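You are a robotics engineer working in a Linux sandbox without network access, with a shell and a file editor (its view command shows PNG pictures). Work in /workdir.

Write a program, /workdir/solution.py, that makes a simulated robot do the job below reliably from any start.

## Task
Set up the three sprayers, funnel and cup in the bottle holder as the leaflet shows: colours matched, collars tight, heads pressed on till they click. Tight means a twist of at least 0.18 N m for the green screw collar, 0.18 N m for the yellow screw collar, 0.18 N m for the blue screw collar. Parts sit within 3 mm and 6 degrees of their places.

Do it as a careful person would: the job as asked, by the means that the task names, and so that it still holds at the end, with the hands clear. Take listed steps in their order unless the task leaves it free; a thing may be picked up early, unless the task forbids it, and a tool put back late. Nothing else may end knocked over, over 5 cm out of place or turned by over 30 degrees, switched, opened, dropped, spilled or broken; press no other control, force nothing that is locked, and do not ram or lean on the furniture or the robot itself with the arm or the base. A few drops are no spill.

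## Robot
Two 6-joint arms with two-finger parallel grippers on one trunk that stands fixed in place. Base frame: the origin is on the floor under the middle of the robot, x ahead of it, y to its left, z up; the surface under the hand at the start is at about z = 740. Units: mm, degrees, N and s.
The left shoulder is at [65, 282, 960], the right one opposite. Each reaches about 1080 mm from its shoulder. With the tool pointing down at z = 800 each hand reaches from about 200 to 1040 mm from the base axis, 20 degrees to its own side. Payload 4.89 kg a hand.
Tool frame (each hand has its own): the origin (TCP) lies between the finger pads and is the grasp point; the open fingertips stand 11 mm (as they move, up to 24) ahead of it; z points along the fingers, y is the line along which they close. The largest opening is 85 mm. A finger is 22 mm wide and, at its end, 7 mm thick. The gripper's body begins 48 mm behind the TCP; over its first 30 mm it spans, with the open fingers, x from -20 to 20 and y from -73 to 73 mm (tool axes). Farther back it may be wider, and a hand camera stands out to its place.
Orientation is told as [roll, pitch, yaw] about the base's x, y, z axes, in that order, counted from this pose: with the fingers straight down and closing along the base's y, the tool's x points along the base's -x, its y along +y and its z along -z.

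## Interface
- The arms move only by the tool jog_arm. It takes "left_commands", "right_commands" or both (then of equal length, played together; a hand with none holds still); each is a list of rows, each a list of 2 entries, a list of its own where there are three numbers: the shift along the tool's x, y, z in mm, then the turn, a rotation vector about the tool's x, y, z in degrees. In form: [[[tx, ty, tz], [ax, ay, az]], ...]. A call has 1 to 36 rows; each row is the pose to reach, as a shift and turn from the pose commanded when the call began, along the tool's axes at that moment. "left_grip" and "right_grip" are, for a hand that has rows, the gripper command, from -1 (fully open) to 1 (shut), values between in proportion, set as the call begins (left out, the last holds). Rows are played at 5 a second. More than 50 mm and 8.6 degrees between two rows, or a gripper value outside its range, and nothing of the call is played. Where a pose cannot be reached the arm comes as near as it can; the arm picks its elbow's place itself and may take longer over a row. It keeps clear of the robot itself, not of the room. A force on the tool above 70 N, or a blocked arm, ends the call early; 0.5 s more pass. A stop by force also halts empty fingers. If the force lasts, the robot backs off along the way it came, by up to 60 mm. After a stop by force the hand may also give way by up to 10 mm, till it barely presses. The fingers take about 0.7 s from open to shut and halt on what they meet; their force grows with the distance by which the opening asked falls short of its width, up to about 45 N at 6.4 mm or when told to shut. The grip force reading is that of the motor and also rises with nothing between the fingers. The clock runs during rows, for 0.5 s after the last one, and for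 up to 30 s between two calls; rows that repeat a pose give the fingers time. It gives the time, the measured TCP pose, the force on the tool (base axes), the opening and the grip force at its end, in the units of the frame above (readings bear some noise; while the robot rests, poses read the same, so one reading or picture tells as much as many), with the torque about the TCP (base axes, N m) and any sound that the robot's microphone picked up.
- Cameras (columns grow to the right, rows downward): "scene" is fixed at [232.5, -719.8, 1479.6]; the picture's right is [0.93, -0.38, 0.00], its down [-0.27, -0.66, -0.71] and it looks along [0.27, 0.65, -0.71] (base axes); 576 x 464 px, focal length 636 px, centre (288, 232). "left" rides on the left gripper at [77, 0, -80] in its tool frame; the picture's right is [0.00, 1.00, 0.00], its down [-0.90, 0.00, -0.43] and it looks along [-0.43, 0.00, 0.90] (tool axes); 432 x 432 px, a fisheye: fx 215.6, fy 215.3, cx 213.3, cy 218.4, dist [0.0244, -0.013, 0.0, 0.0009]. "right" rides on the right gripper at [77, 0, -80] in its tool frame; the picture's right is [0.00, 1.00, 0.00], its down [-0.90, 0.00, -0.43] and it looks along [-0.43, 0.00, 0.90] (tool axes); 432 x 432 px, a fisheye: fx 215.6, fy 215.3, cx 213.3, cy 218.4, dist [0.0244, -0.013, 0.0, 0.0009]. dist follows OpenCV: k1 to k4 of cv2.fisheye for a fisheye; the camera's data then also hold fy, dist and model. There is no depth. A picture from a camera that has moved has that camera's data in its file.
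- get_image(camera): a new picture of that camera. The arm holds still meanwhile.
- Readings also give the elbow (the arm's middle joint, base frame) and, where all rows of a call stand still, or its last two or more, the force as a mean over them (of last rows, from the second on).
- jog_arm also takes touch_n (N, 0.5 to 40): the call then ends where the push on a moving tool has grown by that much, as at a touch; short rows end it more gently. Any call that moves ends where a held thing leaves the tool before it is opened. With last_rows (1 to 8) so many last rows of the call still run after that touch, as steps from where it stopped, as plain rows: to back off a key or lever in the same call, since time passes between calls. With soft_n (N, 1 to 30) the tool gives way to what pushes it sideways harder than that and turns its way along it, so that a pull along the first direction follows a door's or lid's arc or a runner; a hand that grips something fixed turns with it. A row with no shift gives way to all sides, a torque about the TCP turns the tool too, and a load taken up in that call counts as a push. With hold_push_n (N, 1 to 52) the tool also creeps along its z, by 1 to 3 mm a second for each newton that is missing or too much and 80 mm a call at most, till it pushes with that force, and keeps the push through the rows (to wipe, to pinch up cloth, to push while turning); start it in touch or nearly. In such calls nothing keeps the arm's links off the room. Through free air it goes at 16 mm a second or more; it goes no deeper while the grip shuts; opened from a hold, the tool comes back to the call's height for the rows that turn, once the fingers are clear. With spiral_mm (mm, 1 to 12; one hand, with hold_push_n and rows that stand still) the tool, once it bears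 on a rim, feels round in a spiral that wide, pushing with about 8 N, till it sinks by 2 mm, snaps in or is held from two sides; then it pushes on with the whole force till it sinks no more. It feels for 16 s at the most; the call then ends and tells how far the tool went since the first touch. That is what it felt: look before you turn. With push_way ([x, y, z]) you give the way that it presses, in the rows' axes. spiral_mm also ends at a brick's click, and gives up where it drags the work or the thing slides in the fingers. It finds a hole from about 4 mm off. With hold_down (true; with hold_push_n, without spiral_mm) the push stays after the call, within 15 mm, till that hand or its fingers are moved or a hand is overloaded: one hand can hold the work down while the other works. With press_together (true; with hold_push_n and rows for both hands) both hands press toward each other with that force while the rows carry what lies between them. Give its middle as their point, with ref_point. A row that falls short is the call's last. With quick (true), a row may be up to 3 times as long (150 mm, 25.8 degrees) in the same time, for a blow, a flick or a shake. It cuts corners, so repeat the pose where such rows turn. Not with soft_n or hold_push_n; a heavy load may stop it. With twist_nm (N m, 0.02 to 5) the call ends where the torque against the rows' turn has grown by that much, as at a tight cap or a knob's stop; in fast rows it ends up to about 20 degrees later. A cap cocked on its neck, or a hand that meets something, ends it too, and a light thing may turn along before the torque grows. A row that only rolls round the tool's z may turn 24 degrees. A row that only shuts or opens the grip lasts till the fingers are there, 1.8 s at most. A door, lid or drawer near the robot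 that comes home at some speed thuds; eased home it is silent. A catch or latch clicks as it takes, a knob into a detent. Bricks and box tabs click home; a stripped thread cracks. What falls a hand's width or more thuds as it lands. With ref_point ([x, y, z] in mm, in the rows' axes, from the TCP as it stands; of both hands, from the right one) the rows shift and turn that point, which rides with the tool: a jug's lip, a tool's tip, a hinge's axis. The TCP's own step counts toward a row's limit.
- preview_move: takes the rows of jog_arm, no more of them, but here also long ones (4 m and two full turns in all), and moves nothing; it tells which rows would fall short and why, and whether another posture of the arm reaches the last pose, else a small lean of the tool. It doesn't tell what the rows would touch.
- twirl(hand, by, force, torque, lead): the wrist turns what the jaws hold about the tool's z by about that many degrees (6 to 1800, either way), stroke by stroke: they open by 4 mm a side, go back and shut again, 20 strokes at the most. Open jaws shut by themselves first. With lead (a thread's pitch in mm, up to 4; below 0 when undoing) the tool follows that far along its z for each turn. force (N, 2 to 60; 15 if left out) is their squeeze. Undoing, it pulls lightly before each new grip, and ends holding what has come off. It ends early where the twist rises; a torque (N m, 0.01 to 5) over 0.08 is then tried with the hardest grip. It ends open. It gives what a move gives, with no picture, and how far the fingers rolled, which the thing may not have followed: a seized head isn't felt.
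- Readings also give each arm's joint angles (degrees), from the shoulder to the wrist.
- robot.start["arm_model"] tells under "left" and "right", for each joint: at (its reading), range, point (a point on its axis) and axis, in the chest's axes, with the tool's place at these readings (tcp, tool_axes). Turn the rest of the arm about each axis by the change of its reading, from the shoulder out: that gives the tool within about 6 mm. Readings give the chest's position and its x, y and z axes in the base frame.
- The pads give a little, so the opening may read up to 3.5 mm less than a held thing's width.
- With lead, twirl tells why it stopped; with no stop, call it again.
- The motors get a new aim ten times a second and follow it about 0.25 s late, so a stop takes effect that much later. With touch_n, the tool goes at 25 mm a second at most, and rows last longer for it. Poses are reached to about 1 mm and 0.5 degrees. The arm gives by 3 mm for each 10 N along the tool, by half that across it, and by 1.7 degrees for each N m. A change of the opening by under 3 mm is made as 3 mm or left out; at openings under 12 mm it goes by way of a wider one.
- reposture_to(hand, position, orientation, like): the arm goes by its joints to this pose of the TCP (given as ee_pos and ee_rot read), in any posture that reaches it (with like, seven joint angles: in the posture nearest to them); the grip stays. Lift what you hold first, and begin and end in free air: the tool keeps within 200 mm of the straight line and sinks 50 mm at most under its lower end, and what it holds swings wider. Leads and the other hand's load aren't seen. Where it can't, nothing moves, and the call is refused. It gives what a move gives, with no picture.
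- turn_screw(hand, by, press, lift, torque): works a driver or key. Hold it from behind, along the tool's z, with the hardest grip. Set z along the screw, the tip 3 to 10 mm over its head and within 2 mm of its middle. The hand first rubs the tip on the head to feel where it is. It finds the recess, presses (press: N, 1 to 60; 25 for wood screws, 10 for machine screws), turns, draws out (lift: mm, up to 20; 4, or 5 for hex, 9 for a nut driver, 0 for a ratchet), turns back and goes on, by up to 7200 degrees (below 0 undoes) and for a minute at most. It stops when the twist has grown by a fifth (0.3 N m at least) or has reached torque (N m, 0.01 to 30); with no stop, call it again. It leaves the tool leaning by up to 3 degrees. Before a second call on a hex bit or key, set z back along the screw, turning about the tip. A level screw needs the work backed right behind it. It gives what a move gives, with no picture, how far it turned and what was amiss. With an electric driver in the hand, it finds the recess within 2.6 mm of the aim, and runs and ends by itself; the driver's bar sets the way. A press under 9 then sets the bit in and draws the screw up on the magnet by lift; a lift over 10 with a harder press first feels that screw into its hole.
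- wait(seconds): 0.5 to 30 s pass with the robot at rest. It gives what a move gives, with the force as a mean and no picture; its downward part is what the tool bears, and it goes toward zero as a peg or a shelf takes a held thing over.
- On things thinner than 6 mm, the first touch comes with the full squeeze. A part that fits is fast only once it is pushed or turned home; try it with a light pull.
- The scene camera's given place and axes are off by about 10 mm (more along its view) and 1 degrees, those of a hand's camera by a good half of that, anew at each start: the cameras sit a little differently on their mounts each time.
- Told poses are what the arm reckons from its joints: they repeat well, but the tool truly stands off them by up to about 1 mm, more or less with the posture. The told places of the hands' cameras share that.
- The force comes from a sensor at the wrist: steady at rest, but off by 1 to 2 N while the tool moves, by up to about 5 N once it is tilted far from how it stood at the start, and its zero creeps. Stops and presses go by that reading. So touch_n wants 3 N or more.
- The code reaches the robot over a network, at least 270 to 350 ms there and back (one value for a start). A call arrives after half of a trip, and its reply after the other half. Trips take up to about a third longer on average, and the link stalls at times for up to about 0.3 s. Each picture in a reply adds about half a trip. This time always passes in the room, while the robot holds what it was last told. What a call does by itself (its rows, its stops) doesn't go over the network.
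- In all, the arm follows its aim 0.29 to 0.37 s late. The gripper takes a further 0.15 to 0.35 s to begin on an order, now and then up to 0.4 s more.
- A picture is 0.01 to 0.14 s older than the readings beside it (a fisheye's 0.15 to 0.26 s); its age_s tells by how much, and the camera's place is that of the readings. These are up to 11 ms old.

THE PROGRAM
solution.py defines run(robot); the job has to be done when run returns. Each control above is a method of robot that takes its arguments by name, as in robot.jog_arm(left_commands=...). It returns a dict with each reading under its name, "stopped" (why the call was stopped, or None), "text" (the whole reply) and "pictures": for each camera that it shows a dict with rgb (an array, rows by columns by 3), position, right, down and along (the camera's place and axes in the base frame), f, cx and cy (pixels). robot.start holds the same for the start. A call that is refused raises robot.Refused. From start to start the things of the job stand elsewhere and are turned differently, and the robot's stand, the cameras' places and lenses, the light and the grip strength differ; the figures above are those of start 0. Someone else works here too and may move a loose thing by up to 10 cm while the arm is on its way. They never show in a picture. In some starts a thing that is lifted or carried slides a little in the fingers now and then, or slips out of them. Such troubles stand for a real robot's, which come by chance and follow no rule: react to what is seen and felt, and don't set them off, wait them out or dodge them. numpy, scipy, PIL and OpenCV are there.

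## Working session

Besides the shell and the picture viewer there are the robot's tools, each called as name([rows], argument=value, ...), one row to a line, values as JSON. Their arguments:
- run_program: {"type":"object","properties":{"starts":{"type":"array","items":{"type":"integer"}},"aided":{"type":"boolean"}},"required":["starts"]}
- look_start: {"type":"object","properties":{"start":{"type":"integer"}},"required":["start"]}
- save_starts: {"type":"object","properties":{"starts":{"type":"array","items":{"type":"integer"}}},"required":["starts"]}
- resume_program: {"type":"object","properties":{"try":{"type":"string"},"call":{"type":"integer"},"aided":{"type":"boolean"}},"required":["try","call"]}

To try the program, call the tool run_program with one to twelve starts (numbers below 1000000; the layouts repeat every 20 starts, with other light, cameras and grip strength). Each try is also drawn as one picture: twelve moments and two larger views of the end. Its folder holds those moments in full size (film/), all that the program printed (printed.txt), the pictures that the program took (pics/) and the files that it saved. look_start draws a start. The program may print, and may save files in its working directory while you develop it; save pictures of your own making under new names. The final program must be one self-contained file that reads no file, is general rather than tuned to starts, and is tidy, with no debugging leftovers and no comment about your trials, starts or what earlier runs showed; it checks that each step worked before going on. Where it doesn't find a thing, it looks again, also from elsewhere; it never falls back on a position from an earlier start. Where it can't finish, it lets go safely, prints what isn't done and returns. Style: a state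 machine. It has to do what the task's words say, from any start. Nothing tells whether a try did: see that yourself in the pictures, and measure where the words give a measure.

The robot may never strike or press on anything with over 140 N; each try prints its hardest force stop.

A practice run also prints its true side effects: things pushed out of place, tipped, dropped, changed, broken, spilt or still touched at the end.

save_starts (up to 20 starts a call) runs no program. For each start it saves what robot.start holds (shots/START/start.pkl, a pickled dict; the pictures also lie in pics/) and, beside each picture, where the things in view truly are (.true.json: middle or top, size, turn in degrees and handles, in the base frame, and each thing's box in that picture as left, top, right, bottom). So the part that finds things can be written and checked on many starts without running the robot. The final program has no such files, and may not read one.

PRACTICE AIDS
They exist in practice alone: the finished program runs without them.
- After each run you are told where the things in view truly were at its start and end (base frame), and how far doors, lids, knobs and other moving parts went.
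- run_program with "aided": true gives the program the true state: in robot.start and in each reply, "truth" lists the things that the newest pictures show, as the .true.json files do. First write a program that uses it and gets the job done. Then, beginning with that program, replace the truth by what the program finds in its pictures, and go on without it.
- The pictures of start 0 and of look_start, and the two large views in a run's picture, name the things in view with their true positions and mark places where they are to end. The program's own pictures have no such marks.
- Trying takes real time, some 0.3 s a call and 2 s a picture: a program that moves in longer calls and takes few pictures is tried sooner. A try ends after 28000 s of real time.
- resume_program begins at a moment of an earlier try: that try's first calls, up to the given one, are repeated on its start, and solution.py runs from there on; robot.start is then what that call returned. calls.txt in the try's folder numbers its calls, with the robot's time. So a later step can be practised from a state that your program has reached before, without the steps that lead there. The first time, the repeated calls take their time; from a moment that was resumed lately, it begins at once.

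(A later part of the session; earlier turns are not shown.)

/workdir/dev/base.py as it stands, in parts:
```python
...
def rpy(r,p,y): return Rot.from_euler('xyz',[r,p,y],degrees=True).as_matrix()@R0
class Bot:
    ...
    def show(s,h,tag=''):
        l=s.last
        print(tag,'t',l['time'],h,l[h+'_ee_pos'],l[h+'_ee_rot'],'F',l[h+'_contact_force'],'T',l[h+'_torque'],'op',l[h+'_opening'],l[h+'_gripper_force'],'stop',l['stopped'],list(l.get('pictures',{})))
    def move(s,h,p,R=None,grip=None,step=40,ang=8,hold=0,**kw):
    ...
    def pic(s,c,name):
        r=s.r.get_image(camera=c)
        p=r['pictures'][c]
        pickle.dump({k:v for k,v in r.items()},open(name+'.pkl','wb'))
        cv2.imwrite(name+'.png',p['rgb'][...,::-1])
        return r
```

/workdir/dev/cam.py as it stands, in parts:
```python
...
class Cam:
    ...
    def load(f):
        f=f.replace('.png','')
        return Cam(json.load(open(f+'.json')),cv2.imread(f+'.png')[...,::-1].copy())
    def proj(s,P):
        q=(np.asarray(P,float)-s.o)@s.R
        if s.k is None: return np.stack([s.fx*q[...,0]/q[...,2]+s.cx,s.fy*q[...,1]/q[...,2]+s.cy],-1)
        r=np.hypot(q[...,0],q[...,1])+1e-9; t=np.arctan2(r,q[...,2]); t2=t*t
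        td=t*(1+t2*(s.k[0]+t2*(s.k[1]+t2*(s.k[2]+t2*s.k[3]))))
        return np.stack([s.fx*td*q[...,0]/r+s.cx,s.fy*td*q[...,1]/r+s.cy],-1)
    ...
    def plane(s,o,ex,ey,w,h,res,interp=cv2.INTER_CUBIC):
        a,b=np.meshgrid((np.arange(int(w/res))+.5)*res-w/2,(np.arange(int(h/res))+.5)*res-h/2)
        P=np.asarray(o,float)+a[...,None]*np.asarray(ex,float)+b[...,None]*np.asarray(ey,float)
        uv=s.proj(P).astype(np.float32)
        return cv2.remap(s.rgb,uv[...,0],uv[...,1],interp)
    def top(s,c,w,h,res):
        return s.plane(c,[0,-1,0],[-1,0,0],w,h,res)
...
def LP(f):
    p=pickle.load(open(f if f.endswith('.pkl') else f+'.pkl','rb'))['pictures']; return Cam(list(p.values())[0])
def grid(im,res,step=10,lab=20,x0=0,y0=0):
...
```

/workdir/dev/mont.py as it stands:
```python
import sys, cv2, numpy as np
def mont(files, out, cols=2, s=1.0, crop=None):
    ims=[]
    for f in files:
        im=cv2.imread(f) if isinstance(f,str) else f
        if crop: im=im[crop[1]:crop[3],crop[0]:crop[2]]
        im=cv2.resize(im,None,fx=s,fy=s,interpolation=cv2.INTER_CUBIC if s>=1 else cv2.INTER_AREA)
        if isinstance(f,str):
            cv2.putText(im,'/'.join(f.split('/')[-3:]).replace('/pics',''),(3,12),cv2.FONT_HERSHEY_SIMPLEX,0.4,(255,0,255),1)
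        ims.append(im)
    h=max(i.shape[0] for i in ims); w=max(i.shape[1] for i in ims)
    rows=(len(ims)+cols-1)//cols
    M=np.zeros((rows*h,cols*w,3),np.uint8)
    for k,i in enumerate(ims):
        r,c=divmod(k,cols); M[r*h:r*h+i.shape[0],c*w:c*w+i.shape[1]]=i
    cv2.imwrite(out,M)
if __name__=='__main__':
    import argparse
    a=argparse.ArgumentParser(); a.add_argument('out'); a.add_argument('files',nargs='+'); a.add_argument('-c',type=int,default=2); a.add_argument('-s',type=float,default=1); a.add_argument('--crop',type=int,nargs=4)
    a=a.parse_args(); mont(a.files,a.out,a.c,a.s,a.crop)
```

run_program(starts=[30,31,32,33,34,35,36,37,38,39], aided=true)

```text
start 30: the program ran to its end; ended at 65 s after 42 calls; force stops 0; side effects: none; picture: runs/006_start30/film.png
truly, at the start (base frame, mm): green bottle middle [461.0, 49.0, 800.0], turned 162.0 degrees; green neck ring middle [503.0, -64.0, 745.0], turned -102.0 degrees; dip tube middle [606.0, 280.0, 811.0], turned -77.0 degrees; yellow bottle middle [761.0, -24.0, 800.0], turned 21.0 degrees; yellow neck ring middle [387.0, 21.0, 745.0], turned 73.0 degrees; dip tube middle [661.0, 293.0, 811.0], turned -77.0 degrees; blue bottle middle [795.0, 276.0, 800.0], turned 162.0 degrees; blue neck ring middle [383.0, -93.0, 745.0], turned 148.0 degrees; dip tube middle [717.0, 306.0, 811.0], turned -77.0 degrees; dosing cup middle [399.0, -221.0, 768.0], turned 135.0 degrees; small red funnel middle [553.0, 177.0, 771.0], turned 65.0 degrees; green screw collar middle [755.0, -269.0, 757.0], turned 24.0 degrees; green spray head middle [662.0, -240.0, 796.0], turned -105.0 degrees; yellow screw collar middle [535.0, 105.0, 757.0], turned -29.0 degrees; yellow spray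 head middle [517.0, -201.0, 796.0], turned -105.0 degrees; blue screw collar middle [717.0, 157.0, 757.0], turned -164.0 degrees
truly, at the end (base frame, mm): green bottle middle [461.0, 49.0, 800.0], turned 162.0 degrees; green neck ring middle [503.0, -64.0, 745.0], turned -102.0 degrees; dip tube middle [606.0, 280.0, 811.0], turned -77.0 degrees; yellow bottle middle [761.0, -24.0, 800.0], turned 21.0 degrees; yellow neck ring middle [387.0, 21.0, 745.0], turned 73.0 degrees; dip tube middle [661.0, 293.0, 811.0], turned -77.0 degrees; blue bottle middle [795.0, 276.0, 800.0], turned 162.0 degrees; blue neck ring middle [383.0, -93.0, 745.0], turned 148.0 degrees; dip tube middle [717.0, 306.0, 811.0], turned -77.0 degrees; dosing cup middle [399.0, -221.0, 768.0], turned 135.0 degrees; small red funnel middle [553.0, 177.0, 771.0], turned 65.0 degrees; green screw collar middle [755.0, -269.0, 757.0], turned 24.0 degrees; green spray head middle [662.0, -240.0, 796.0], turned -105.0 degrees; yellow screw collar middle [535.0, 105.0, 757.0], turned -29.0 degrees; yellow spray head middle [517.0, -201.0, 796.0], turned -105.0 degrees; blue screw collar middle [717.0, 157.0, 757.0], turned -164.0 degrees

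start 31: the program ran to its end; ended at 66 s after 42 calls; force stops 0; side effects: none; picture: runs/006_start31/film.png
truly, at the start (base frame, mm): green bottle middle [759.0, -33.0, 800.0], turned -90.0 degrees; green neck ring middle [502.0, 326.0, 745.0], turned -20.0 degrees; dip tube middle [661.0, 289.0, 811.0], turned -72.0 degrees; yellow bottle middle [387.0, 191.0, 800.0], turned -155.0 degrees; yellow neck ring middle [493.0, 155.0, 745.0], turned -84.0 degrees; dip tube middle [716.0, 306.0, 811.0], turned -72.0 degrees; blue bottle middle [414.0, 278.0, 800.0], turned -140.0 degrees; blue neck ring middle [761.0, 198.0, 745.0], turned 98.0 degrees; dip tube middle [770.0, 323.0, 811.0], turned -72.0 degrees; dosing cup middle [557.0, -325.0, 768.0], turned 136.0 degrees; small red funnel middle [427.0, -83.0, 771.0], turned -159.0 degrees; green screw collar middle [479.0, -284.0, 757.0], turned 155.0 degrees; green spray head middle [773.0, -194.0, 796.0], turned -88.0 degrees; yellow screw collar middle [318.0, -106.0, 757.0], turned -5.0 degrees; yellow spray head middle [623.0, -200.0, 796.0], turned -88.0 degrees; blue screw collar middle [737.0, 56.0, 757.0], turned 130.0 degrees
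truly, at the end (base frame, mm): green bottle middle [759.0, -33.0, 800.0], turned -90.0 degrees; green neck ring middle [502.0, 326.0, 745.0], turned -20.0 degrees; dip tube middle [661.0, 289.0, 811.0], turned -72.0 degrees; yellow bottle middle [387.0, 191.0, 800.0], turned -155.0 degrees; yellow neck ring middle [493.0, 155.0, 745.0], turned -84.0 degrees; dip tube middle [716.0, 306.0, 811.0], turned -72.0 degrees; blue bottle middle [414.0, 278.0, 800.0], turned -140.0 degrees; blue neck ring middle [761.0, 198.0, 745.0], turned 98.0 degrees; dip tube middle [770.0, 323.0, 811.0], turned -72.0 degrees; dosing cup middle [557.0, -325.0, 768.0], turned 136.0 degrees; small red funnel middle [427.0, -83.0, 771.0], turned -159.0 degrees; green screw collar middle [479.0, -284.0, 757.0], turned 155.0 degrees; green spray head middle [773.0, -194.0, 796.0], turned -88.0 degrees; yellow screw collar middle [318.0, -106.0, 757.0], turned -5.0 degrees; yellow spray head middle [623.0, -200.0, 796.0], turned -88.0 degrees; blue screw collar middle [737.0, 56.0, 757.0], turned 130.0 degrees

start 32: the program ran to its end; ended at 66 s after 42 calls; force stops 0; side effects: none; picture: runs/006_start32/film.png
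truly, at the start (base frame, mm): green bottle middle [729.0, 174.0, 800.0], turned -175.0 degrees; green neck ring middle [813.0, 2.0, 745.0], turned -96.0 degrees; dip tube middle [719.0, 261.0, 811.0], turned -82.0 degrees; yellow bottle middle [798.0, 118.0, 800.0], turned -96.0 degrees; yellow neck ring middle [375.0, 78.0, 745.0], turned 67.0 degrees; dip tube middle [776.0, 269.0, 811.0], turned -82.0 degrees; blue bottle middle [538.0, 291.0, 800.0], turned 77.0 degrees; blue neck ring middle [529.0, 97.0, 745.0], turned -39.0 degrees; dip tube middle [832.0, 277.0, 811.0], turned -82.0 degrees; dosing cup middle [573.0, -1.0, 768.0], turned 58.0 degrees; small red funnel middle [721.0, -46.0, 777.0], turned 81.0 degrees; green screw collar middle [828.0, -164.0, 757.0], turned -14.0 degrees; green spray head middle [824.0, -273.0, 796.0], turned -86.0 degrees; yellow screw collar middle [568.0, -265.0, 757.0], turned 47.0 degrees; yellow spray head middle [674.0, -283.0, 796.0], turned -86.0 degrees; blue screw collar middle [812.0, -88.0, 757.0], turned 60.0 degrees
truly, at the end (base frame, mm): green bottle middle [729.0, 174.0, 800.0], turned -175.0 degrees; green neck ring middle [813.0, 2.0, 745.0], turned -96.0 degrees; dip tube middle [719.0, 261.0, 811.0], turned -82.0 degrees; yellow bottle middle [798.0, 118.0, 800.0], turned -96.0 degrees; yellow neck ring middle [375.0, 78.0, 745.0], turned 67.0 degrees; dip tube middle [776.0, 269.0, 811.0], turned -82.0 degrees; blue bottle middle [538.0, 291.0, 800.0], turned 77.0 degrees; blue neck ring middle [529.0, 97.0, 745.0], turned -39.0 degrees; dip tube middle [832.0, 277.0, 811.0], turned -82.0 degrees; dosing cup middle [573.0, -1.0, 768.0], turned 58.0 degrees; small red funnel middle [721.0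, -46.0, 777.0], turned 81.0 degrees; green spray head middle [824.0, -273.0, 796.0], turned -86.0 degrees; yellow screw collar middle [568.0, -265.0, 757.0], turned 47.0 degrees; yellow spray head middle [674.0, -283.0, 796.0], turned -86.0 degrees; blue screw collar middle [812.0, -88.0, 757.0], turned 60.0 degrees; blue spray head middle [749.0, -278.0, 796.0], turned -86.0 degrees

start 33: the program ran to its end; ended at 66 s after 42 calls; force stops 0; side effects: none; picture: runs/006_start33/film.png
truly, at the start (base frame, mm): green bottle middle [860.0, 206.0, 800.0], turned 112.0 degrees; green neck ring middle [701.0, -278.0, 745.0], turned -176.0 degrees; dip tube middle [652.0, 198.0, 811.0], turned -94.0 degrees; yellow bottle middle [539.0, -8.0, 800.0], turned 95.0 degrees; yellow neck ring middle [472.0, 82.0, 745.0], turned -83.0 degrees; dip tube middle [709.0, 194.0, 811.0], turned -94.0 degrees; blue bottle middle [545.0, -99.0, 800.0], turned -84.0 degrees; blue neck ring middle [482.0, -217.0, 745.0], turned 86.0 degrees; dip tube middle [766.0, 191.0, 811.0], turned -94.0 degrees; dosing cup middle [738.0, -123.0, 768.0], turned 99.0 degrees; small red funnel middle [394.0, 45.0, 771.0], turned -20.0 degrees; green screw collar middle [464.0, -394.0, 757.0], turned 16.0 degrees; green spray head middle [727.0, -363.0, 796.0], turned -88.0 degrees; yellow screw collar middle [737.0, 42.0, 757.0], turned 99.0 degrees; yellow spray head middle [577.0, -368.0, 796.0], turned -88.0 degrees; blue screw collar middle [367.0, -306.0, 757.0], turned 109.0 degrees
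truly, at the end (base frame, mm): green bottle middle [860.0, 206.0, 800.0], turned 112.0 degrees; green neck ring middle [701.0, -278.0, 745.0], turned -176.0 degrees; dip tube middle [652.0, 198.0, 811.0], turned -94.0 degrees; yellow bottle middle [539.0, -8.0, 800.0], turned 95.0 degrees; yellow neck ring middle [472.0, 82.0, 745.0], turned -83.0 degrees; dip tube middle [709.0, 194.0, 811.0], turned -94.0 degrees; blue bottle middle [545.0, -99.0, 800.0], turned -84.0 degrees; blue neck ring middle [482.0, -217.0, 745.0], turned 86.0 degrees; dip tube middle [766.0, 191.0, 811.0], turned -94.0 degrees; dosing cup middle [738.0, -123.0, 768.0], turned 99.0 degrees; small red funnel middle [394.0, 45.0, 771.0], turned -20.0 degrees; green screw collar middle [464.0, -394.0, 757.0], turned 16.0 degrees; green spray head middle [727.0, -363.0, 796.0], turned -88.0 degrees; yellow screw collar middle [737.0, 42.0, 757.0], turned 99.0 degrees; yellow spray head middle [577.0, -368.0, 796.0], turned -88.0 degrees; blue screw collar middle [367.0, -306.0, 757.0], turned 109.0 degrees

start 34: the program ran to its end; ended at 66 s after 42 calls; force stops 0; side effects: none; picture: runs/006_start34/film.png
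truly, at the start (base frame, mm): green bottle middle [765.0, 16.0, 800.0], turned 15.0 degrees; green neck ring middle [356.0, -166.0, 745.0], turned 125.0 degrees; dip tube middle [766.0, 165.0, 811.0], turned -82.0 degrees; yellow bottle middle [893.0, 273.0, 800.0], turned -67.0 degrees; yellow neck ring middle [340.0, -5.0, 745.0], turned 73.0 degrees; dip tube middle [823.0, 172.0, 811.0], turned -82.0 degrees; blue bottle middle [443.0, -10.0, 800.0], turned 154.0 degrees; blue neck ring middle [531.0, -265.0, 745.0], turned -50.0 degrees; dip tube middle [879.0, 180.0, 811.0], turned -82.0 degrees; dosing cup middle [490.0, -341.0, 768.0], turned -173.0 degrees; small red funnel middle [437.0, -113.0, 771.0], turned 15.0 degrees; green screw collar middle [739.0, -186.0, 757.0], turned -47.0 degrees; green spray head middle [763.0, -321.0, 796.0], turned -90.0 degrees; yellow screw collar middle [526.0, -180.0, 757.0], turned -168.0 degrees; yellow spray head middle [613.0, -322.0, 796.0], turned -90.0 degrees; blue screw collar middle [354.0, -298.0, 757.0], turned -67.0 degrees
truly, at the end (base frame, mm): green bottle middle [765.0, 16.0, 800.0], turned 15.0 degrees; green neck ring middle [356.0, -166.0, 745.0], turned 125.0 degrees; dip tube middle [766.0, 165.0, 811.0], turned -82.0 degrees; yellow bottle middle [893.0, 273.0, 800.0], turned -67.0 degrees; yellow neck ring middle [340.0, -5.0, 745.0], turned 73.0 degrees; dip tube middle [823.0, 172.0, 811.0], turned -82.0 degrees; blue bottle middle [443.0, -10.0, 800.0], turned 154.0 degrees; blue neck ring middle [531.0, -265.0, 745.0], turned -50.0 degrees; dip tube middle [879.0, 180.0, 811.0], turned -82.0 degrees; dosing cup middle [490.0, -341.0, 768.0], turned -173.0 degrees; small red funnel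 middle [437.0, -113.0, 771.0], turned 15.0 degrees; green screw collar middle [739.0, -186.0, 757.0], turned -47.0 degrees; green spray head middle [763.0, -321.0, 796.0], turned -90.0 degrees; yellow screw collar middle [526.0, -180.0, 757.0], turned -168.0 degrees; yellow spray head middle [613.0, -322.0, 796.0], turned -90.0 degrees; blue screw collar middle [354.0, -298.0, 757.0], turned -67.0 degrees

start 35: the program ran to its end; ended at 64 s after 42 calls; force stops 0; side effects: none; picture: runs/006_start35/film.png
truly, at the start (base frame, mm): green bottle middle [537.0, 73.0, 800.0], turned -114.0 degrees; green neck ring middle [552.0, -146.0, 745.0], turned -136.0 degrees; dip tube middle [643.0, 206.0, 811.0], turned -96.0 degrees; yellow bottle middle [511.0, 294.0, 800.0], turned 25.0 degrees; yellow neck ring middle [465.0, 34.0, 745.0], turned -179.0 degrees; dip tube middle [700.0, 200.0, 811.0], turned -96.0 degrees; blue bottle middle [906.0, 211.0, 800.0], turned -70.0 degrees; blue neck ring middle [767.0, 34.0, 745.0], turned 106.0 degrees; dip tube middle [757.0, 194.0, 811.0], turned -96.0 degrees; dosing cup middle [517.0, -20.0, 768.0], turned 9.0 degrees; small red funnel middle [378.0, 43.0, 771.0], turned 151.0 degrees; green screw collar middle [479.0, -407.0, 757.0], turned 48.0 degrees; green spray head middle [717.0, -269.0, 796.0], turned -88.0 degrees; yellow screw collar middle [329.0, -218.0, 757.0], turned 80.0 degrees; yellow spray head middle [567.0, -275.0, 796.0], turned -88.0 degrees; blue screw collar middle [418.0, -70.0, 757.0], turned 38.0 degrees
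truly, at the end (base frame, mm): green bottle middle [537.0, 73.0, 800.0], turned -114.0 degrees; green neck ring middle [552.0, -146.0, 745.0], turned -136.0 degrees; dip tube middle [643.0, 206.0, 811.0], turned -96.0 degrees; yellow bottle middle [511.0, 294.0, 800.0], turned 25.0 degrees; yellow neck ring middle [465.0, 34.0, 745.0], turned -179.0 degrees; dip tube middle [700.0, 200.0, 811.0], turned -96.0 degrees; blue bottle middle [906.0, 211.0, 800.0], turned -70.0 degrees; blue neck ring middle [767.0, 34.0, 745.0], turned 106.0 degrees; dip tube middle [757.0, 194.0, 811.0], turned -96.0 degrees; dosing cup middle [517.0, -20.0, 768.0], turned 9.0 degrees; small red funnel middle [378.0, 43.0, 771.0], turned 151.0 degrees; green screw collar middle [479.0, -407.0, 757.0], turned 48.0 degrees; green spray head middle [717.0, -269.0, 796.0], turned -88.0 degrees; yellow screw collar middle [329.0, -218.0, 757.0], turned 80.0 degrees; yellow spray head middle [567.0, -275.0, 796.0], turned -88.0 degrees; blue screw collar middle [418.0, -70.0, 757.0], turned 38.0 degrees

start 36: the program ran to its end; ended at 67 s after 42 calls; force stops 0; side effects: none; picture: runs/006_start36/film.png
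truly, at the start (base frame, mm): green bottle middle [797.0, -48.0, 800.0], turned -110.0 degrees; green neck ring middle [596.0, 17.0, 745.0], turned 85.0 degrees; dip tube middle [738.0, 375.0, 811.0], turned -111.0 degrees; yellow bottle middle [796.0, 127.0, 800.0], turned 98.0 degrees; yellow neck ring middle [620.0, 371.0, 745.0], turned 150.0 degrees; dip tube middle [791.0, 354.0, 811.0], turned -111.0 degrees; blue bottle middle [601.0, 89.0, 800.0], turned -27.0 degrees; blue neck ring middle [543.0, 225.0, 745.0], turned -82.0 degrees; dip tube middle [844.0, 334.0, 811.0], turned -111.0 degrees; dosing cup middle [534.0, -201.0, 768.0], turned 61.0 degrees; small red funnel middle [411.0, 49.0, 771.0], turned -6.0 degrees; green screw collar middle [660.0, 237.0, 757.0], turned 68.0 degrees; green spray head middle [753.0, -168.0, 796.0], turned -85.0 degrees; yellow screw collar middle [468.0, 160.0, 757.0], turned -108.0 degrees; yellow spray head middle [604.0, -182.0, 796.0], turned -85.0 degrees; blue screw collar middle [561.0, -68.0, 757.0], turned -123.0 degrees
truly, at the end (base frame, mm): green bottle middle [797.0, -48.0, 800.0], turned -110.0 degrees; green neck ring middle [596.0, 17.0, 745.0], turned 85.0 degrees; dip tube middle [738.0, 375.0, 811.0], turned -111.0 degrees; yellow bottle middle [796.0, 127.0, 800.0], turned 98.0 degrees; yellow neck ring middle [620.0, 371.0, 745.0], turned 150.0 degrees; dip tube middle [791.0, 354.0, 811.0], turned -111.0 degrees; blue bottle middle [601.0, 89.0, 800.0], turned -27.0 degrees; blue neck ring middle [543.0, 225.0, 745.0], turned -82.0 degrees; dip tube middle [844.0, 334.0, 811.0], turned -111.0 degrees; dosing cup middle [534.0, -201.0, 768.0], turned 61.0 degrees; small red funnel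 middle [411.0, 49.0, 771.0], turned -6.0 degrees; green screw collar middle [660.0, 237.0, 757.0], turned 68.0 degrees; green spray head middle [753.0, -168.0, 796.0], turned -85.0 degrees; yellow screw collar middle [468.0, 160.0, 757.0], turned -108.0 degrees; yellow spray head middle [604.0, -182.0, 796.0], turned -85.0 degrees; blue screw collar middle [561.0, -68.0, 757.0], turned -123.0 degrees

start 37: the program ran to its end; ended at 66 s after 42 calls; force stops 0; side effects: none; picture: runs/006_start37/film.png
truly, at the start (base frame, mm): green bottle middle [628.0, 136.0, 800.0], turned -11.0 degrees; green neck ring middle [536.0, 44.0, 745.0], turned 131.0 degrees; dip tube middle [807.0, 293.0, 811.0], turned -100.0 degrees; yellow bottle middle [719.0, 209.0, 800.0], turned -104.0 degrees; yellow neck ring middle [821.0, 201.0, 745.0], turned 178.0 degrees; dip tube middle [863.0, 283.0, 811.0], turned -100.0 degrees; blue bottle middle [508.0, 243.0, 800.0], turned -2.0 degrees; blue neck ring middle [707.0, 288.0, 745.0], turned 176.0 degrees; dip tube middle [919.0, 273.0, 811.0], turned -100.0 degrees; dosing cup middle [530.0, -272.0, 768.0], turned 88.0 degrees; small red funnel middle [541.0, 165.0, 771.0], turned 136.0 degrees; green screw collar middle [842.0, -75.0, 757.0], turned -78.0 degrees; green spray head middle [821.0, -231.0, 796.0], turned -94.0 degrees; yellow screw collar middle [645.0, -14.0, 757.0], turned 82.0 degrees; yellow spray head middle [672.0, -222.0, 796.0], turned -94.0 degrees; blue screw collar middle [558.0, -68.0, 757.0], turned 48.0 degrees
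truly, at the end (base frame, mm): green bottle middle [628.0, 136.0, 800.0], turned -11.0 degrees; green neck ring middle [536.0, 44.0, 745.0], turned 131.0 degrees; dip tube middle [807.0, 293.0, 811.0], turned -100.0 degrees; yellow bottle middle [719.0, 209.0, 800.0], turned -104.0 degrees; yellow neck ring middle [821.0, 201.0, 745.0], turned 178.0 degrees; dip tube middle [863.0, 283.0, 811.0], turned -100.0 degrees; blue bottle middle [508.0, 243.0, 800.0], turned -2.0 degrees; blue neck ring middle [707.0, 288.0, 745.0], turned 176.0 degrees; dip tube middle [919.0, 273.0, 811.0], turned -100.0 degrees; dosing cup middle [530.0, -272.0, 768.0], turned 88.0 degrees; small red funnel middle [541.0, 165.0, 771.0], turned 136.0 degrees; green screw collar middle [842.0, -75.0, 757.0], turned -78.0 degrees; green spray head middle [821.0, -231.0, 796.0], turned -94.0 degrees; yellow screw collar middle [645.0, -14.0, 757.0], turned 82.0 degrees; yellow spray head middle [672.0, -222.0, 796.0], turned -94.0 degrees; blue screw collar middle [558.0, -68.0, 757.0], turned 48.0 degrees

start 38: the program ran to its end; ended at 70 s after 42 calls; force stops 0; side effects: none; picture: runs/006_start38/film.png
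truly, at the start (base frame, mm): green bottle middle [762.0, 213.0, 800.0], turned 2.0 degrees; green neck ring middle [467.0, -292.0, 745.0], turned 148.0 degrees; dip tube middle [635.0, 289.0, 811.0], turned -86.0 degrees; yellow bottle middle [927.0, 328.0, 800.0], turned 146.0 degrees; yellow neck ring middle [375.0, 22.0, 745.0], turned -8.0 degrees; dip tube middle [692.0, 293.0, 811.0], turned -86.0 degrees; blue bottle middle [517.0, -5.0, 800.0], turned -70.0 degrees; blue neck ring middle [563.0, -166.0, 745.0], turned 27.0 degrees; dip tube middle [749.0, 298.0, 811.0], turned -86.0 degrees; dosing cup middle [532.0, -100.0, 768.0], turned 64.0 degrees; small red funnel middle [459.0, 313.0, 771.0], turned -53.0 degrees; green screw collar middle [753.0, -24.0, 757.0], turned -115.0 degrees; green spray head middle [697.0, -268.0, 796.0], turned -93.0 degrees; yellow screw collar middle [403.0, 118.0, 757.0], turned 163.0 degrees; yellow spray head middle [548.0, -260.0, 796.0], turned -93.0 degrees; blue screw collar middle [461.0, -128.0, 757.0], turned 93.0 degrees
truly, at the end (base frame, mm): green bottle middle [762.0, 213.0, 800.0], turned 2.0 degrees; green neck ring middle [467.0, -292.0, 745.0], turned 148.0 degrees; dip tube middle [635.0, 289.0, 811.0], turned -86.0 degrees; yellow bottle middle [927.0, 328.0, 800.0], turned 146.0 degrees; yellow neck ring middle [375.0, 22.0, 745.0], turned -8.0 degrees; dip tube middle [692.0, 293.0, 811.0], turned -86.0 degrees; blue bottle middle [517.0, -5.0, 800.0], turned -70.0 degrees; blue neck ring middle [563.0, -166.0, 745.0], turned 27.0 degrees; dip tube middle [749.0, 298.0, 811.0], turned -86.0 degrees; dosing cup middle [532.0, -100.0, 768.0], turned 64.0 degrees; small red funnel middle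 [459.0, 313.0, 771.0], turned -53.0 degrees; green screw collar middle [753.0, -24.0, 757.0], turned -115.0 degrees; green spray head middle [697.0, -268.0, 796.0], turned -93.0 degrees; yellow screw collar middle [403.0, 118.0, 757.0], turned 163.0 degrees; yellow spray head middle [548.0, -260.0, 796.0], turned -93.0 degrees; blue screw collar middle [461.0, -128.0, 757.0], turned 93.0 degrees

start 39: the program ran to its end; ended at 65 s after 42 calls; force stops 0; side effects: none; picture: runs/006_start39/film.png
truly, at the start (base frame, mm): green bottle middle [508.0, -57.0, 800.0], turned 17.0 degrees; green neck ring middle [584.0, 197.0, 745.0], turned 64.0 degrees; dip tube middle [637.0, 330.0, 811.0], turned -85.0 degrees; yellow bottle middle [413.0, 224.0, 800.0], turned 106.0 degrees; yellow neck ring middle [395.0, -87.0, 745.0], turned -75.0 degrees; dip tube middle [693.0, 335.0, 811.0], turned -85.0 degrees; blue bottle middle [671.0, 189.0, 800.0], turned -16.0 degrees; blue neck ring middle [491.0, 335.0, 745.0], turned -166.0 degrees; dip tube middle [750.0, 340.0, 811.0], turned -85.0 degrees; dosing cup middle [448.0, -213.0, 768.0], turned -141.0 degrees; small red funnel middle [765.0, 230.0, 771.0], turned -38.0 degrees; green screw collar middle [561.0, -169.0, 757.0], turned -34.0 degrees; green spray head middle [738.0, -263.0, 796.0], turned -85.0 degrees; yellow screw collar middle [531.0, 123.0, 757.0], turned 4.0 degrees; yellow spray head middle [588.0, -276.0, 796.0], turned -85.0 degrees; blue screw collar middle [532.0, 34.0, 757.0], turned 2.0 degrees
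truly, at the end (base frame, mm): green bottle middle [508.0, -57.0, 800.0], turned 17.0 degrees; green neck ring middle [584.0, 197.0, 745.0], turned 64.0 degrees; dip tube middle [637.0, 330.0, 811.0], turned -85.0 degrees; yellow bottle middle [413.0, 224.0, 800.0], turned 106.0 degrees; yellow neck ring middle [395.0, -87.0, 745.0], turned -75.0 degrees; dip tube middle [693.0, 335.0, 811.0], turned -85.0 degrees; blue bottle middle [671.0, 189.0, 800.0], turned -16.0 degrees; blue neck ring middle [491.0, 335.0, 745.0], turned -166.0 degrees; dip tube middle [750.0, 340.0, 811.0], turned -85.0 degrees; dosing cup middle [448.0, -213.0, 768.0], turned -141.0 degrees; small red funnel middle [765.0, 230.0, 771.0], turned -38.0 degrees; green screw collar middle [561.0, -169.0, 757.0], turned -34.0 degrees; green spray head middle [738.0, -263.0, 796.0], turned -85.0 degrees; yellow screw collar middle [531.0, 123.0, 757.0], turned 4.0 degrees; yellow spray head middle [588.0, -276.0, 796.0], turned -85.0 degrees; blue screw collar middle [532.0, 34.0, 757.0], turned 2.0 degrees
```

```bash
cd /workdir
cat > dev/data.py <<'E'
import glob,pickle,numpy as np
def rundir(s): return glob.glob(f'/workdir/runs/00[56]_start{s}')[0]+'/'
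def pics(s,pre):
    out=[]
    for f in sorted(glob.glob(rundir(s)+pre+'*.pkl')):
        r=pickle.load(open(f,'rb')); (h,p),=r['pictures'].items(); out.append((h,p))
    return out
def start(s): return pickle.load(open(rundir(s)+'start.pkl','rb'))
def truth(s):
    T={}
    for t in start(s)['truth']: T.setdefault(t['name'],[]).append(t)
    return T
E
python3 - <<'E'
import sys; sys.path.insert(0,'dev')
from cam import *; from data import *; from mont import mont
ims=[]
for s in range(20,40):
    res=2.4; W,H=1150,800; c0=np.array([640,0,740.])
    acc=0;ws=0
    for h,p in pics(s,'sv'):
        c=Cam(p); im=c.top(c0,W,H,res).astype(float); im*=150/np.median(c.rgb[100:200,120:300])
        a,b=np.meshgrid((np.arange(int(W/res))+.5)*res-W/2,(np.arange(int(H/res))+.5)*res-H/2)
        d2=(c0[0]-b-c.o[0]-30)**2+(c0[1]-a-c.o[1])**2
        w=np.exp(-np.sqrt(d2)/6)[...,None]; acc=acc+im*w; ws=ws+w
    im=np.clip(acc/ws,0,255).astype(np.uint8)[...,::-1].copy(); cv2.putText(im,str(s-20),(5,25),0,.8,(255,0,255),2); ims.append(im)
mont(ims[:12],'v/a.png',4,1); mont(ims[12:],'v/b.png',4,1)
E
```

```text
(no output)
```

View /workdir/v/a.png

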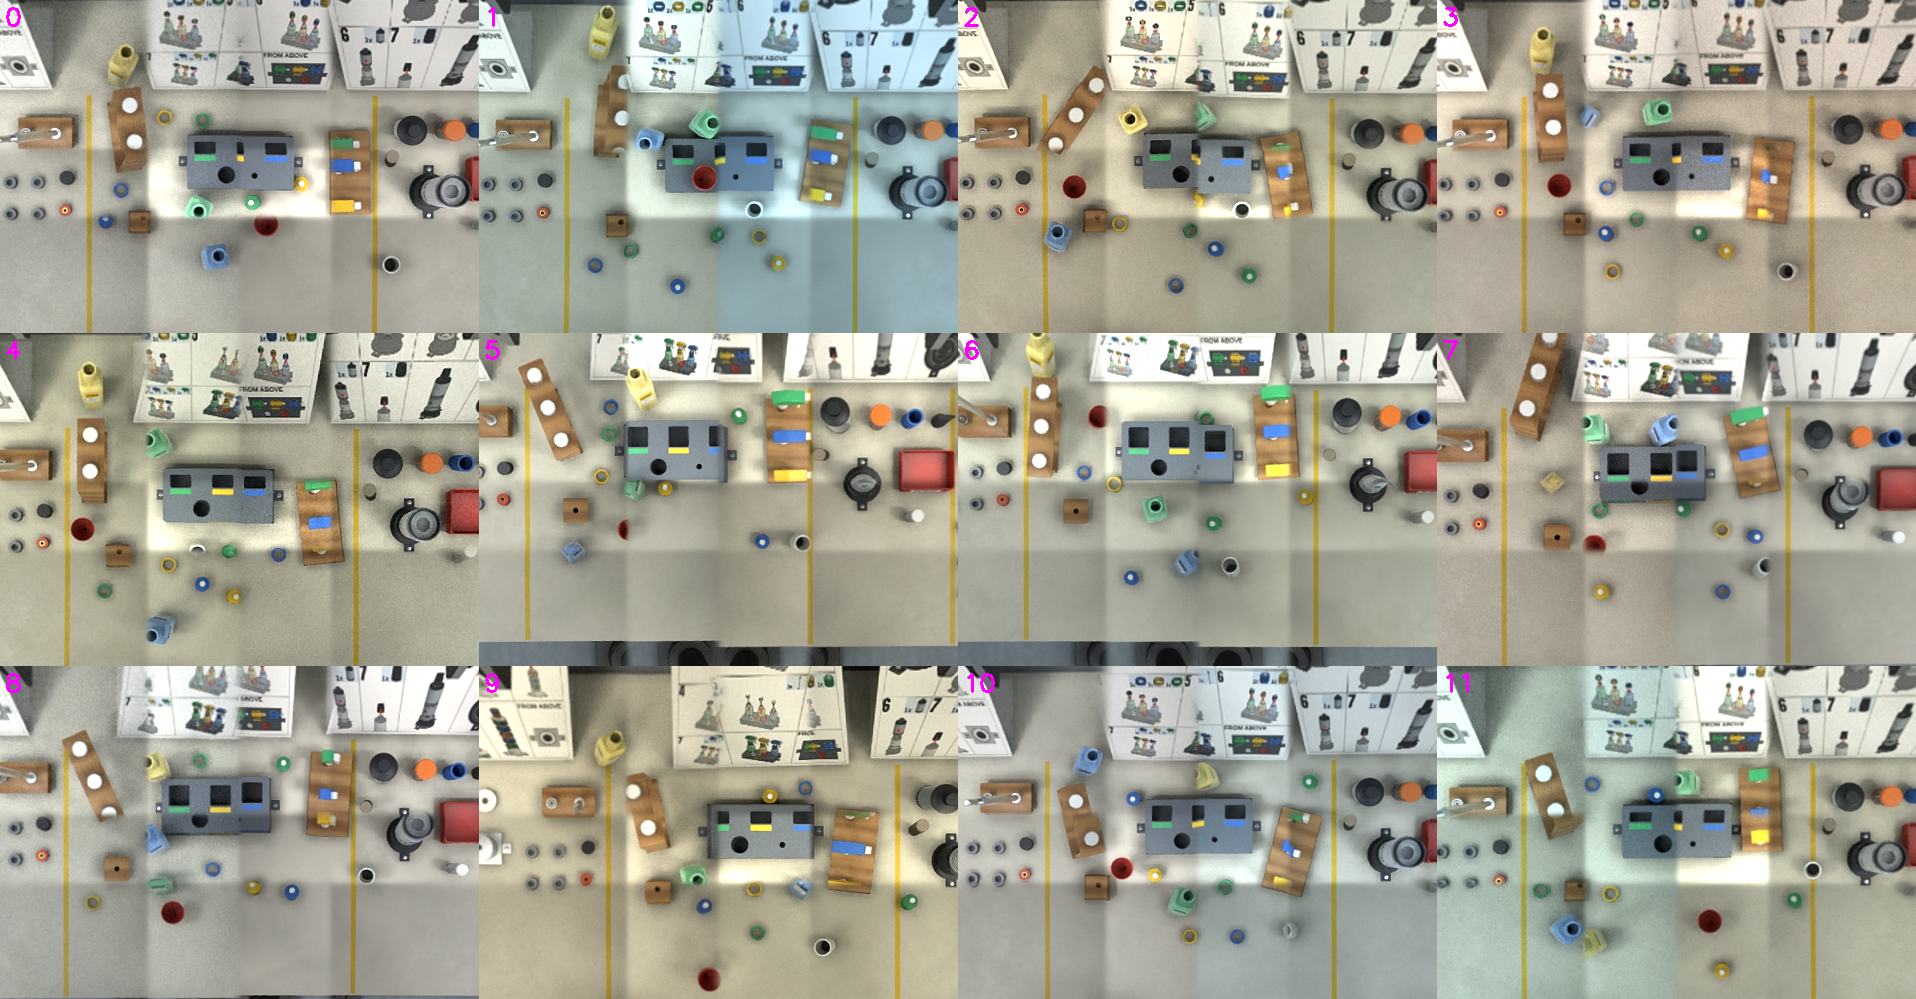

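View /workdir/v/b.png

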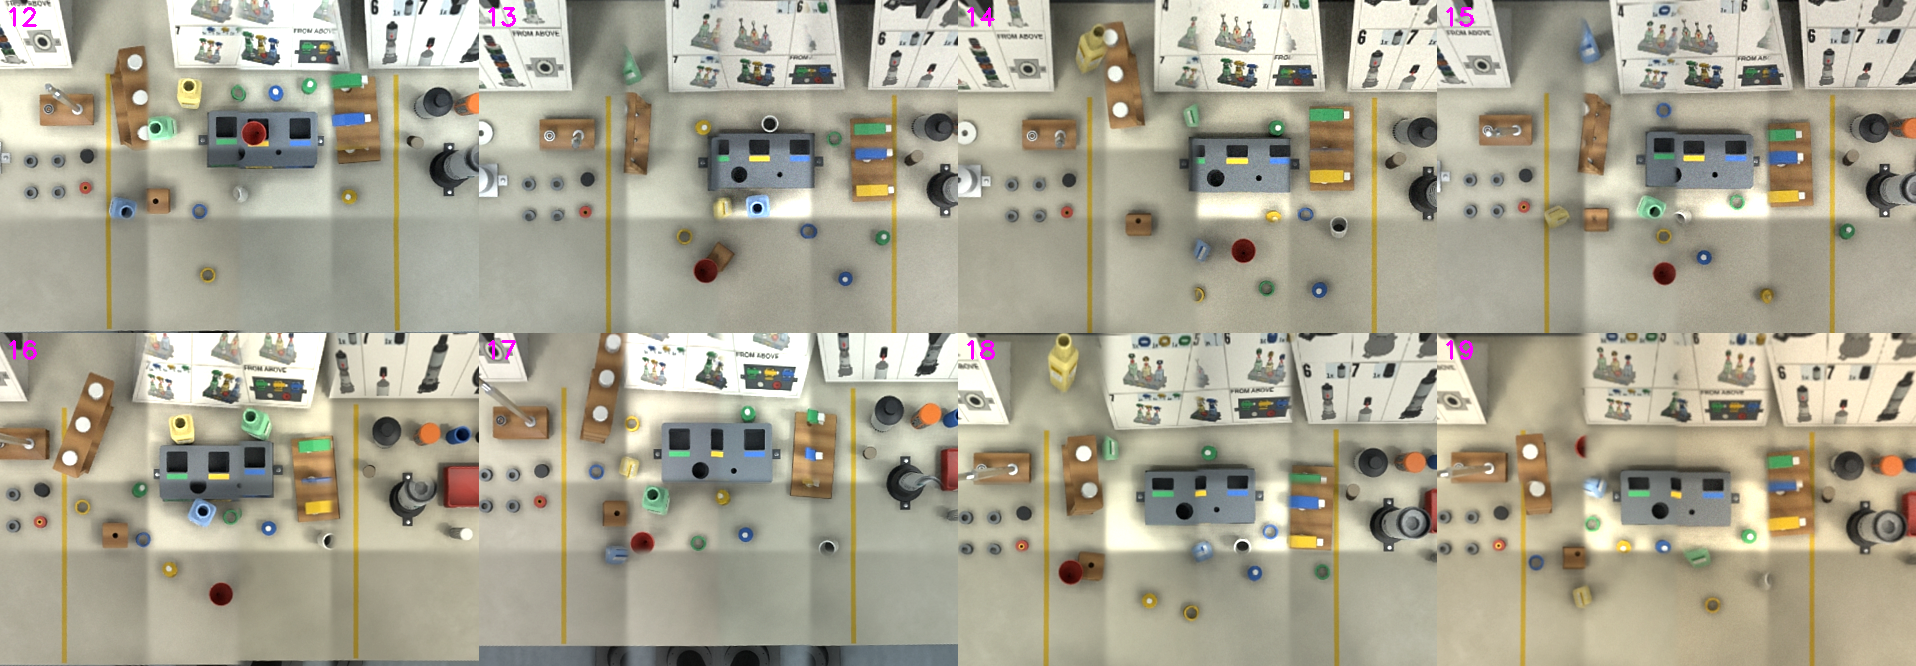

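```bash
cd /workdir; cat dev/base.py > solution.py; cat >> solution.py <<'E'
def run(robot):
    b=Bot(robot)
    b.move('right',[560,-200,1080],rpy(0,0,0))
    Rl=rpy(0,-65,-90)
    b.move('left',[560,230,1120],rpy(0,0,-90))
    b.move('left',np.array([560,80,1130])-Rl@np.array([77,0,-80]),Rl); b.show('left')
    b.pic('left','a0')
    b.move('right',[560,-200,1080],rpy(0,0,-90)); b.show('right'); b.pic('left','a1'); pickle.dump(b.last,open('a1r.pkl','wb'))
    b.move('right',[560,-200,1080],rpy(0,0,-90),grip=0); b.show('right'); b.pic('left','a2'); pickle.dump(b.last,open('a2r.pkl','wb'))
    b.move('right',[560,-200,1080],rpy(0,0,0)); b.show('right'); b.pic('left','a3'); pickle.dump(b.last,open('a3r.pkl','wb'))
    b.move('right',[560,-200,1080],rpy(0,0,90),grip=0.5); b.show('right'); b.pic('left','a4'); pickle.dump(b.last,open('a4r.pkl','wb'))
E
python3 - <<'E'
import sys; sys.path.insert(0,'dev')
from cam import *; from data import *
from collections import defaultdict
S=defaultdict(list); tabs=[]
def lc(c): c=np.log(np.asarray(c,float)+4); return np.stack([c[...,0]-c[...,1],c[...,2]-c[...,1],c.mean(-1)],-1)
def ring(c,r,z): a=np.linspace(0,6.28,24,endpoint=False); return np.stack([c[0]+r*np.cos(a),c[1]+r*np.sin(a),z+0*a],1)
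for s in range(20,40):
    T=truth(s); V=[(h,Cam(p)) for h,p in pics(s,'sv')]
    for h,c in V:
        g=np.array([[x,y,740] for x in range(330,600,15) for y in range(-400,400,15)]); uv=c.proj(g); ok=(np.hypot(*(uv-[216,216]).T)<190)&(uv[:,1]<250)
        if ok.sum()<30: continue
        c.tab=np.median(lc(c.rgb[uv[ok,1].astype(int),uv[ok,0].astype(int)]),0); tabs.append((s,h,*c.tab))
    for n,ts in T.items():
        t=ts[0]; P=np.array(t['centre'])
        h,c=min([v for v in V if hasattr(v[1],'tab')],key=lambda v:np.linalg.norm(v[1].o[:2]-P[:2]))
        r,z={'bottle':(17,835),'ring':(15,750),'collar':(12,764),'funnel':(15,800),'cup':(16,796),'tube':(6,872),'head':(5,822)}[n.split()[-1]]
        uv=c.proj(ring(P,r,z)); col=lc(c.rgb[np.round(uv[:,1]).astype(int),np.round(uv[:,0]).astype(int)])-c.tab
        k=np.argsort(-np.hypot(col[:,0],col[:,1]))[:12]
        S[n].append(np.median(col[k],0))
np.set_printoptions(precision=2,suppress=True)
for n in sorted(S): a=np.array(S[n]); print(n.ljust(22),np.median(a,0),a.min(0),a.max(0))
for s in (20,21,22):
  for h in ('left','right'): print(s,h,np.array([t[2:] for t in tabs if t[0]==s and t[1]==h]).T.tolist().__repr__()[:0],np.array([t[2:] for t in tabs if t[0]==s and t[1]==h]).T)
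a=np.array([t[2:] for t in tabs]); print(a.min(0),a.max(0))
E
```

```text
blue bottle            [-0.25  0.33 -0.24] [-0.29  0.18 -0.55] [-0.17  0.35  0.33]
blue neck ring         [-0.21  0.34 -0.45] [-0.35  0.22 -0.69] [-0.11  0.5  -0.05]
blue screw collar      [-0.4   0.56 -0.61] [-0.57  0.43 -0.89] [-0.27  0.63 -0.2 ]
dip tube               [-0.03  0.08  0.24] [-0.04 -0.11 -0.29] [0.13 0.09 0.52]
dosing cup             [-0.03  0.06 -0.25] [-0.05 -0.15 -0.7 ] [0.06 0.08 0.21]
green bottle           [-0.4  -0.15 -0.31] [-0.45 -0.29 -0.52] [-0.34 -0.13  0.1 ]
green neck ring        [-0.44 -0.22 -0.53] [-0.57 -0.31 -1.13] [-0.14 -0.1  -0.16]
green screw collar     [-0.67 -0.3  -0.65] [-0.86 -0.43 -0.98] [-0.39 -0.17 -0.17]
green spray head       [-0.83 -0.35 -0.53] [-0.89 -0.46 -0.72] [-0.48 -0.32  0.17]
small red funnel       [ 1.27 -0.12 -1.76] [ 1.14 -0.27 -1.97] [ 1.34 -0.04 -1.42]
yellow bottle          [ 0.07 -0.41 -0.14] [ 0.05 -0.54 -0.58] [ 0.12 -0.31  0.35]
yellow neck ring       [ 0.12 -0.56 -0.28] [ 0.09 -0.79 -0.58] [ 0.16 -0.29  0.11]
yellow screw collar    [ 0.16 -0.89 -0.38] [ 0.12 -1.21 -0.65] [ 0.23 -0.57 -0.11]
yellow spray head      [ 0.15 -1.04 -0.25] [ 0.13 -1.26 -0.54] [ 0.18 -0.58 -0.02]
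20 left  [[ 0.    0.01 -0.03  0.    0.01]
 [-0.07 -0.07  0.02 -0.07 -0.07]
 [ 4.62  4.86  4.42  4.85  4.82]]
20 right  [[ 0.02  0.02 -0.05  0.02  0.02]
 [-0.07 -0.07  0.06 -0.07 -0.07]
 [ 4.79  4.75  4.34  4.79  4.72]]
21 left  [[-0.07 -0.06 -0.06 -0.06 -0.06]
 [-0.07 -0.07 -0.06 -0.07 -0.07]
 [ 4.86  4.91  4.32  4.91  4.96]]
21 right  [[-0.16 -0.16 -0.23 -0.16 -0.16]
 [ 0.02  0.02  0.12  0.03  0.02]
 [ 4.97  5.07  4.46  5.12  4.99]]
22 left  [[ 0.04  0.05  0.03  0.04  0.04]
 [-0.14 -0.14 -0.14 -0.14 -0.14]
 [ 4.94  4.91  4.83  4.99  4.97]]
22 right  [[ 0.01  0.01 -0.07  0.01  0.01]
 [-0.13 -0.12  0.01 -0.12 -0.13]
 [ 4.89  4.94  4.48  4.82  4.93]]
[-0.23 -0.2   4.07] [0.08 0.12 5.12]
```

run_program(starts=[0], aided=true)

```text
start 0: the program ran to its end; ended at 22 s after 12 calls; force stops 0; side effects: none; picture: runs/007_start0/film.png
truly, at the start (base frame, mm): green bottle middle [544.0, 104.0, 800.0], turned -115.0 degrees; green neck ring middle [748.0, 93.0, 745.0], turned 78.0 degrees; dip tube middle [654.0, 275.0, 811.0], turned -83.0 degrees; yellow bottle middle [853.0, 294.0, 800.0], turned 60.0 degrees; yellow neck ring middle [755.0, 182.0, 745.0], turned 42.0 degrees; dip tube middle [710.0, 282.0, 811.0], turned -83.0 degrees; blue bottle middle [417.0, 73.0, 800.0], turned 102.0 degrees; blue neck ring middle [581.0, 290.0, 745.0], turned 31.0 degrees; dip tube middle [767.0, 290.0, 811.0], turned -83.0 degrees; dosing cup middle [406.0, -359.0, 768.0], turned -149.0 degrees; small red funnel middle [486.0, -72.0, 771.0], turned -116.0 degrees; green screw collar middle [556.0, -37.0, 757.0], turned 171.0 degrees; green spray head middle [703.0, -259.0, 796.0], turned -89.0 degrees; yellow screw collar middle [598.0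, -145.0, 757.0], turned 112.0 degrees; yellow spray head middle [553.0, -261.0, 796.0], turned -89.0 degrees; blue screw collar middle [505.0, 326.0, 757.0], turned -35.0 degrees
truly, at the end (base frame, mm): green bottle middle [544.0, 104.0, 800.0], turned -115.0 degrees; green neck ring middle [748.0, 93.0, 745.0], turned 78.0 degrees; dip tube middle [654.0, 275.0, 811.0], turned -83.0 degrees; yellow bottle middle [853.0, 294.0, 800.0], turned 60.0 degrees; yellow neck ring middle [755.0, 182.0, 745.0], turned 42.0 degrees; dip tube middle [710.0, 282.0, 811.0], turned -83.0 degrees; blue bottle middle [417.0, 73.0, 800.0], turned 102.0 degrees; blue neck ring middle [581.0, 290.0, 745.0], turned 31.0 degrees; dip tube middle [767.0, 290.0, 811.0], turned -83.0 degrees; dosing cup middle [406.0, -359.0, 768.0], turned -149.0 degrees; small red funnel middle [486.0, -72.0, 771.0], turned -116.0 degrees; green screw collar middle [556.0, -37.0, 757.0], turned 171.0 degrees; green spray head middle [703.0, -259.0, 796.0], turned -89.0 degrees; yellow screw collar middle [598.0, -145.0, 757.0], turned 112.0 degrees; yellow spray head middle [553.0, -261.0, 796.0], turned -89.0 degrees; blue screw collar middle [505.0, 326.0, 757.0], turned -35.0 degrees
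 t 7.5 left [559.8, -25.1, 1167.6] [0.0, -64.9, -89.8] F [1.0, 3.3, -1.0] T [-0.47, 0.13, -0.2] op 85.3 0.0 stop None []
 t 11.4 right [559.8, -200.0, 1080.0] [-0.1, 0.0, -90.0] F [0.0, -0.2, -1.1] T [0.01, 0.0, -0.01] op 85.3 0.0 stop None []
 t 13.7 right [560.4, -200.1, 1080.0] [-0.1, 0.0, -89.9] F [-0.2, -0.6, -1.2] T [0.07, -0.02, 0.0] op 42.4 0.1 stop None []
 t 17.6 right [560.3, -200.1, 1079.9] [0.0, -0.1, -0.2] F [0.2, -1.0, -0.9] T [0.12, 0.04, 0.0] op 42.4 0.1 stop None []
 t 21.4 right [559.9, -199.9, 1079.9] [0.1, -0.1, 90.2] F [0.0, 0.5, -0.6] T [-0.07, 0.01, 0.01] op 21.6 0.1 stop None []
```

```bash
cd /workdir; python3 - <<'E'
import sys; sys.path.insert(0,'dev')
from cam import *; from mont import mont
D='runs/007_start0/'
ims=[grid(LP(D+n).plane([560,-200,1180],[-1,0,0],[0,0,-1],240,280,0.4)[...,::-1],.4,10,20,0,100) for n in ['a1','a2','a3']]
ims=[np.clip((i/255.)**.6*255,0,255).astype(np.uint8) for i in ims]
mont(ims,'v/a.png',3,1)
E
```

```text
(no output)
```

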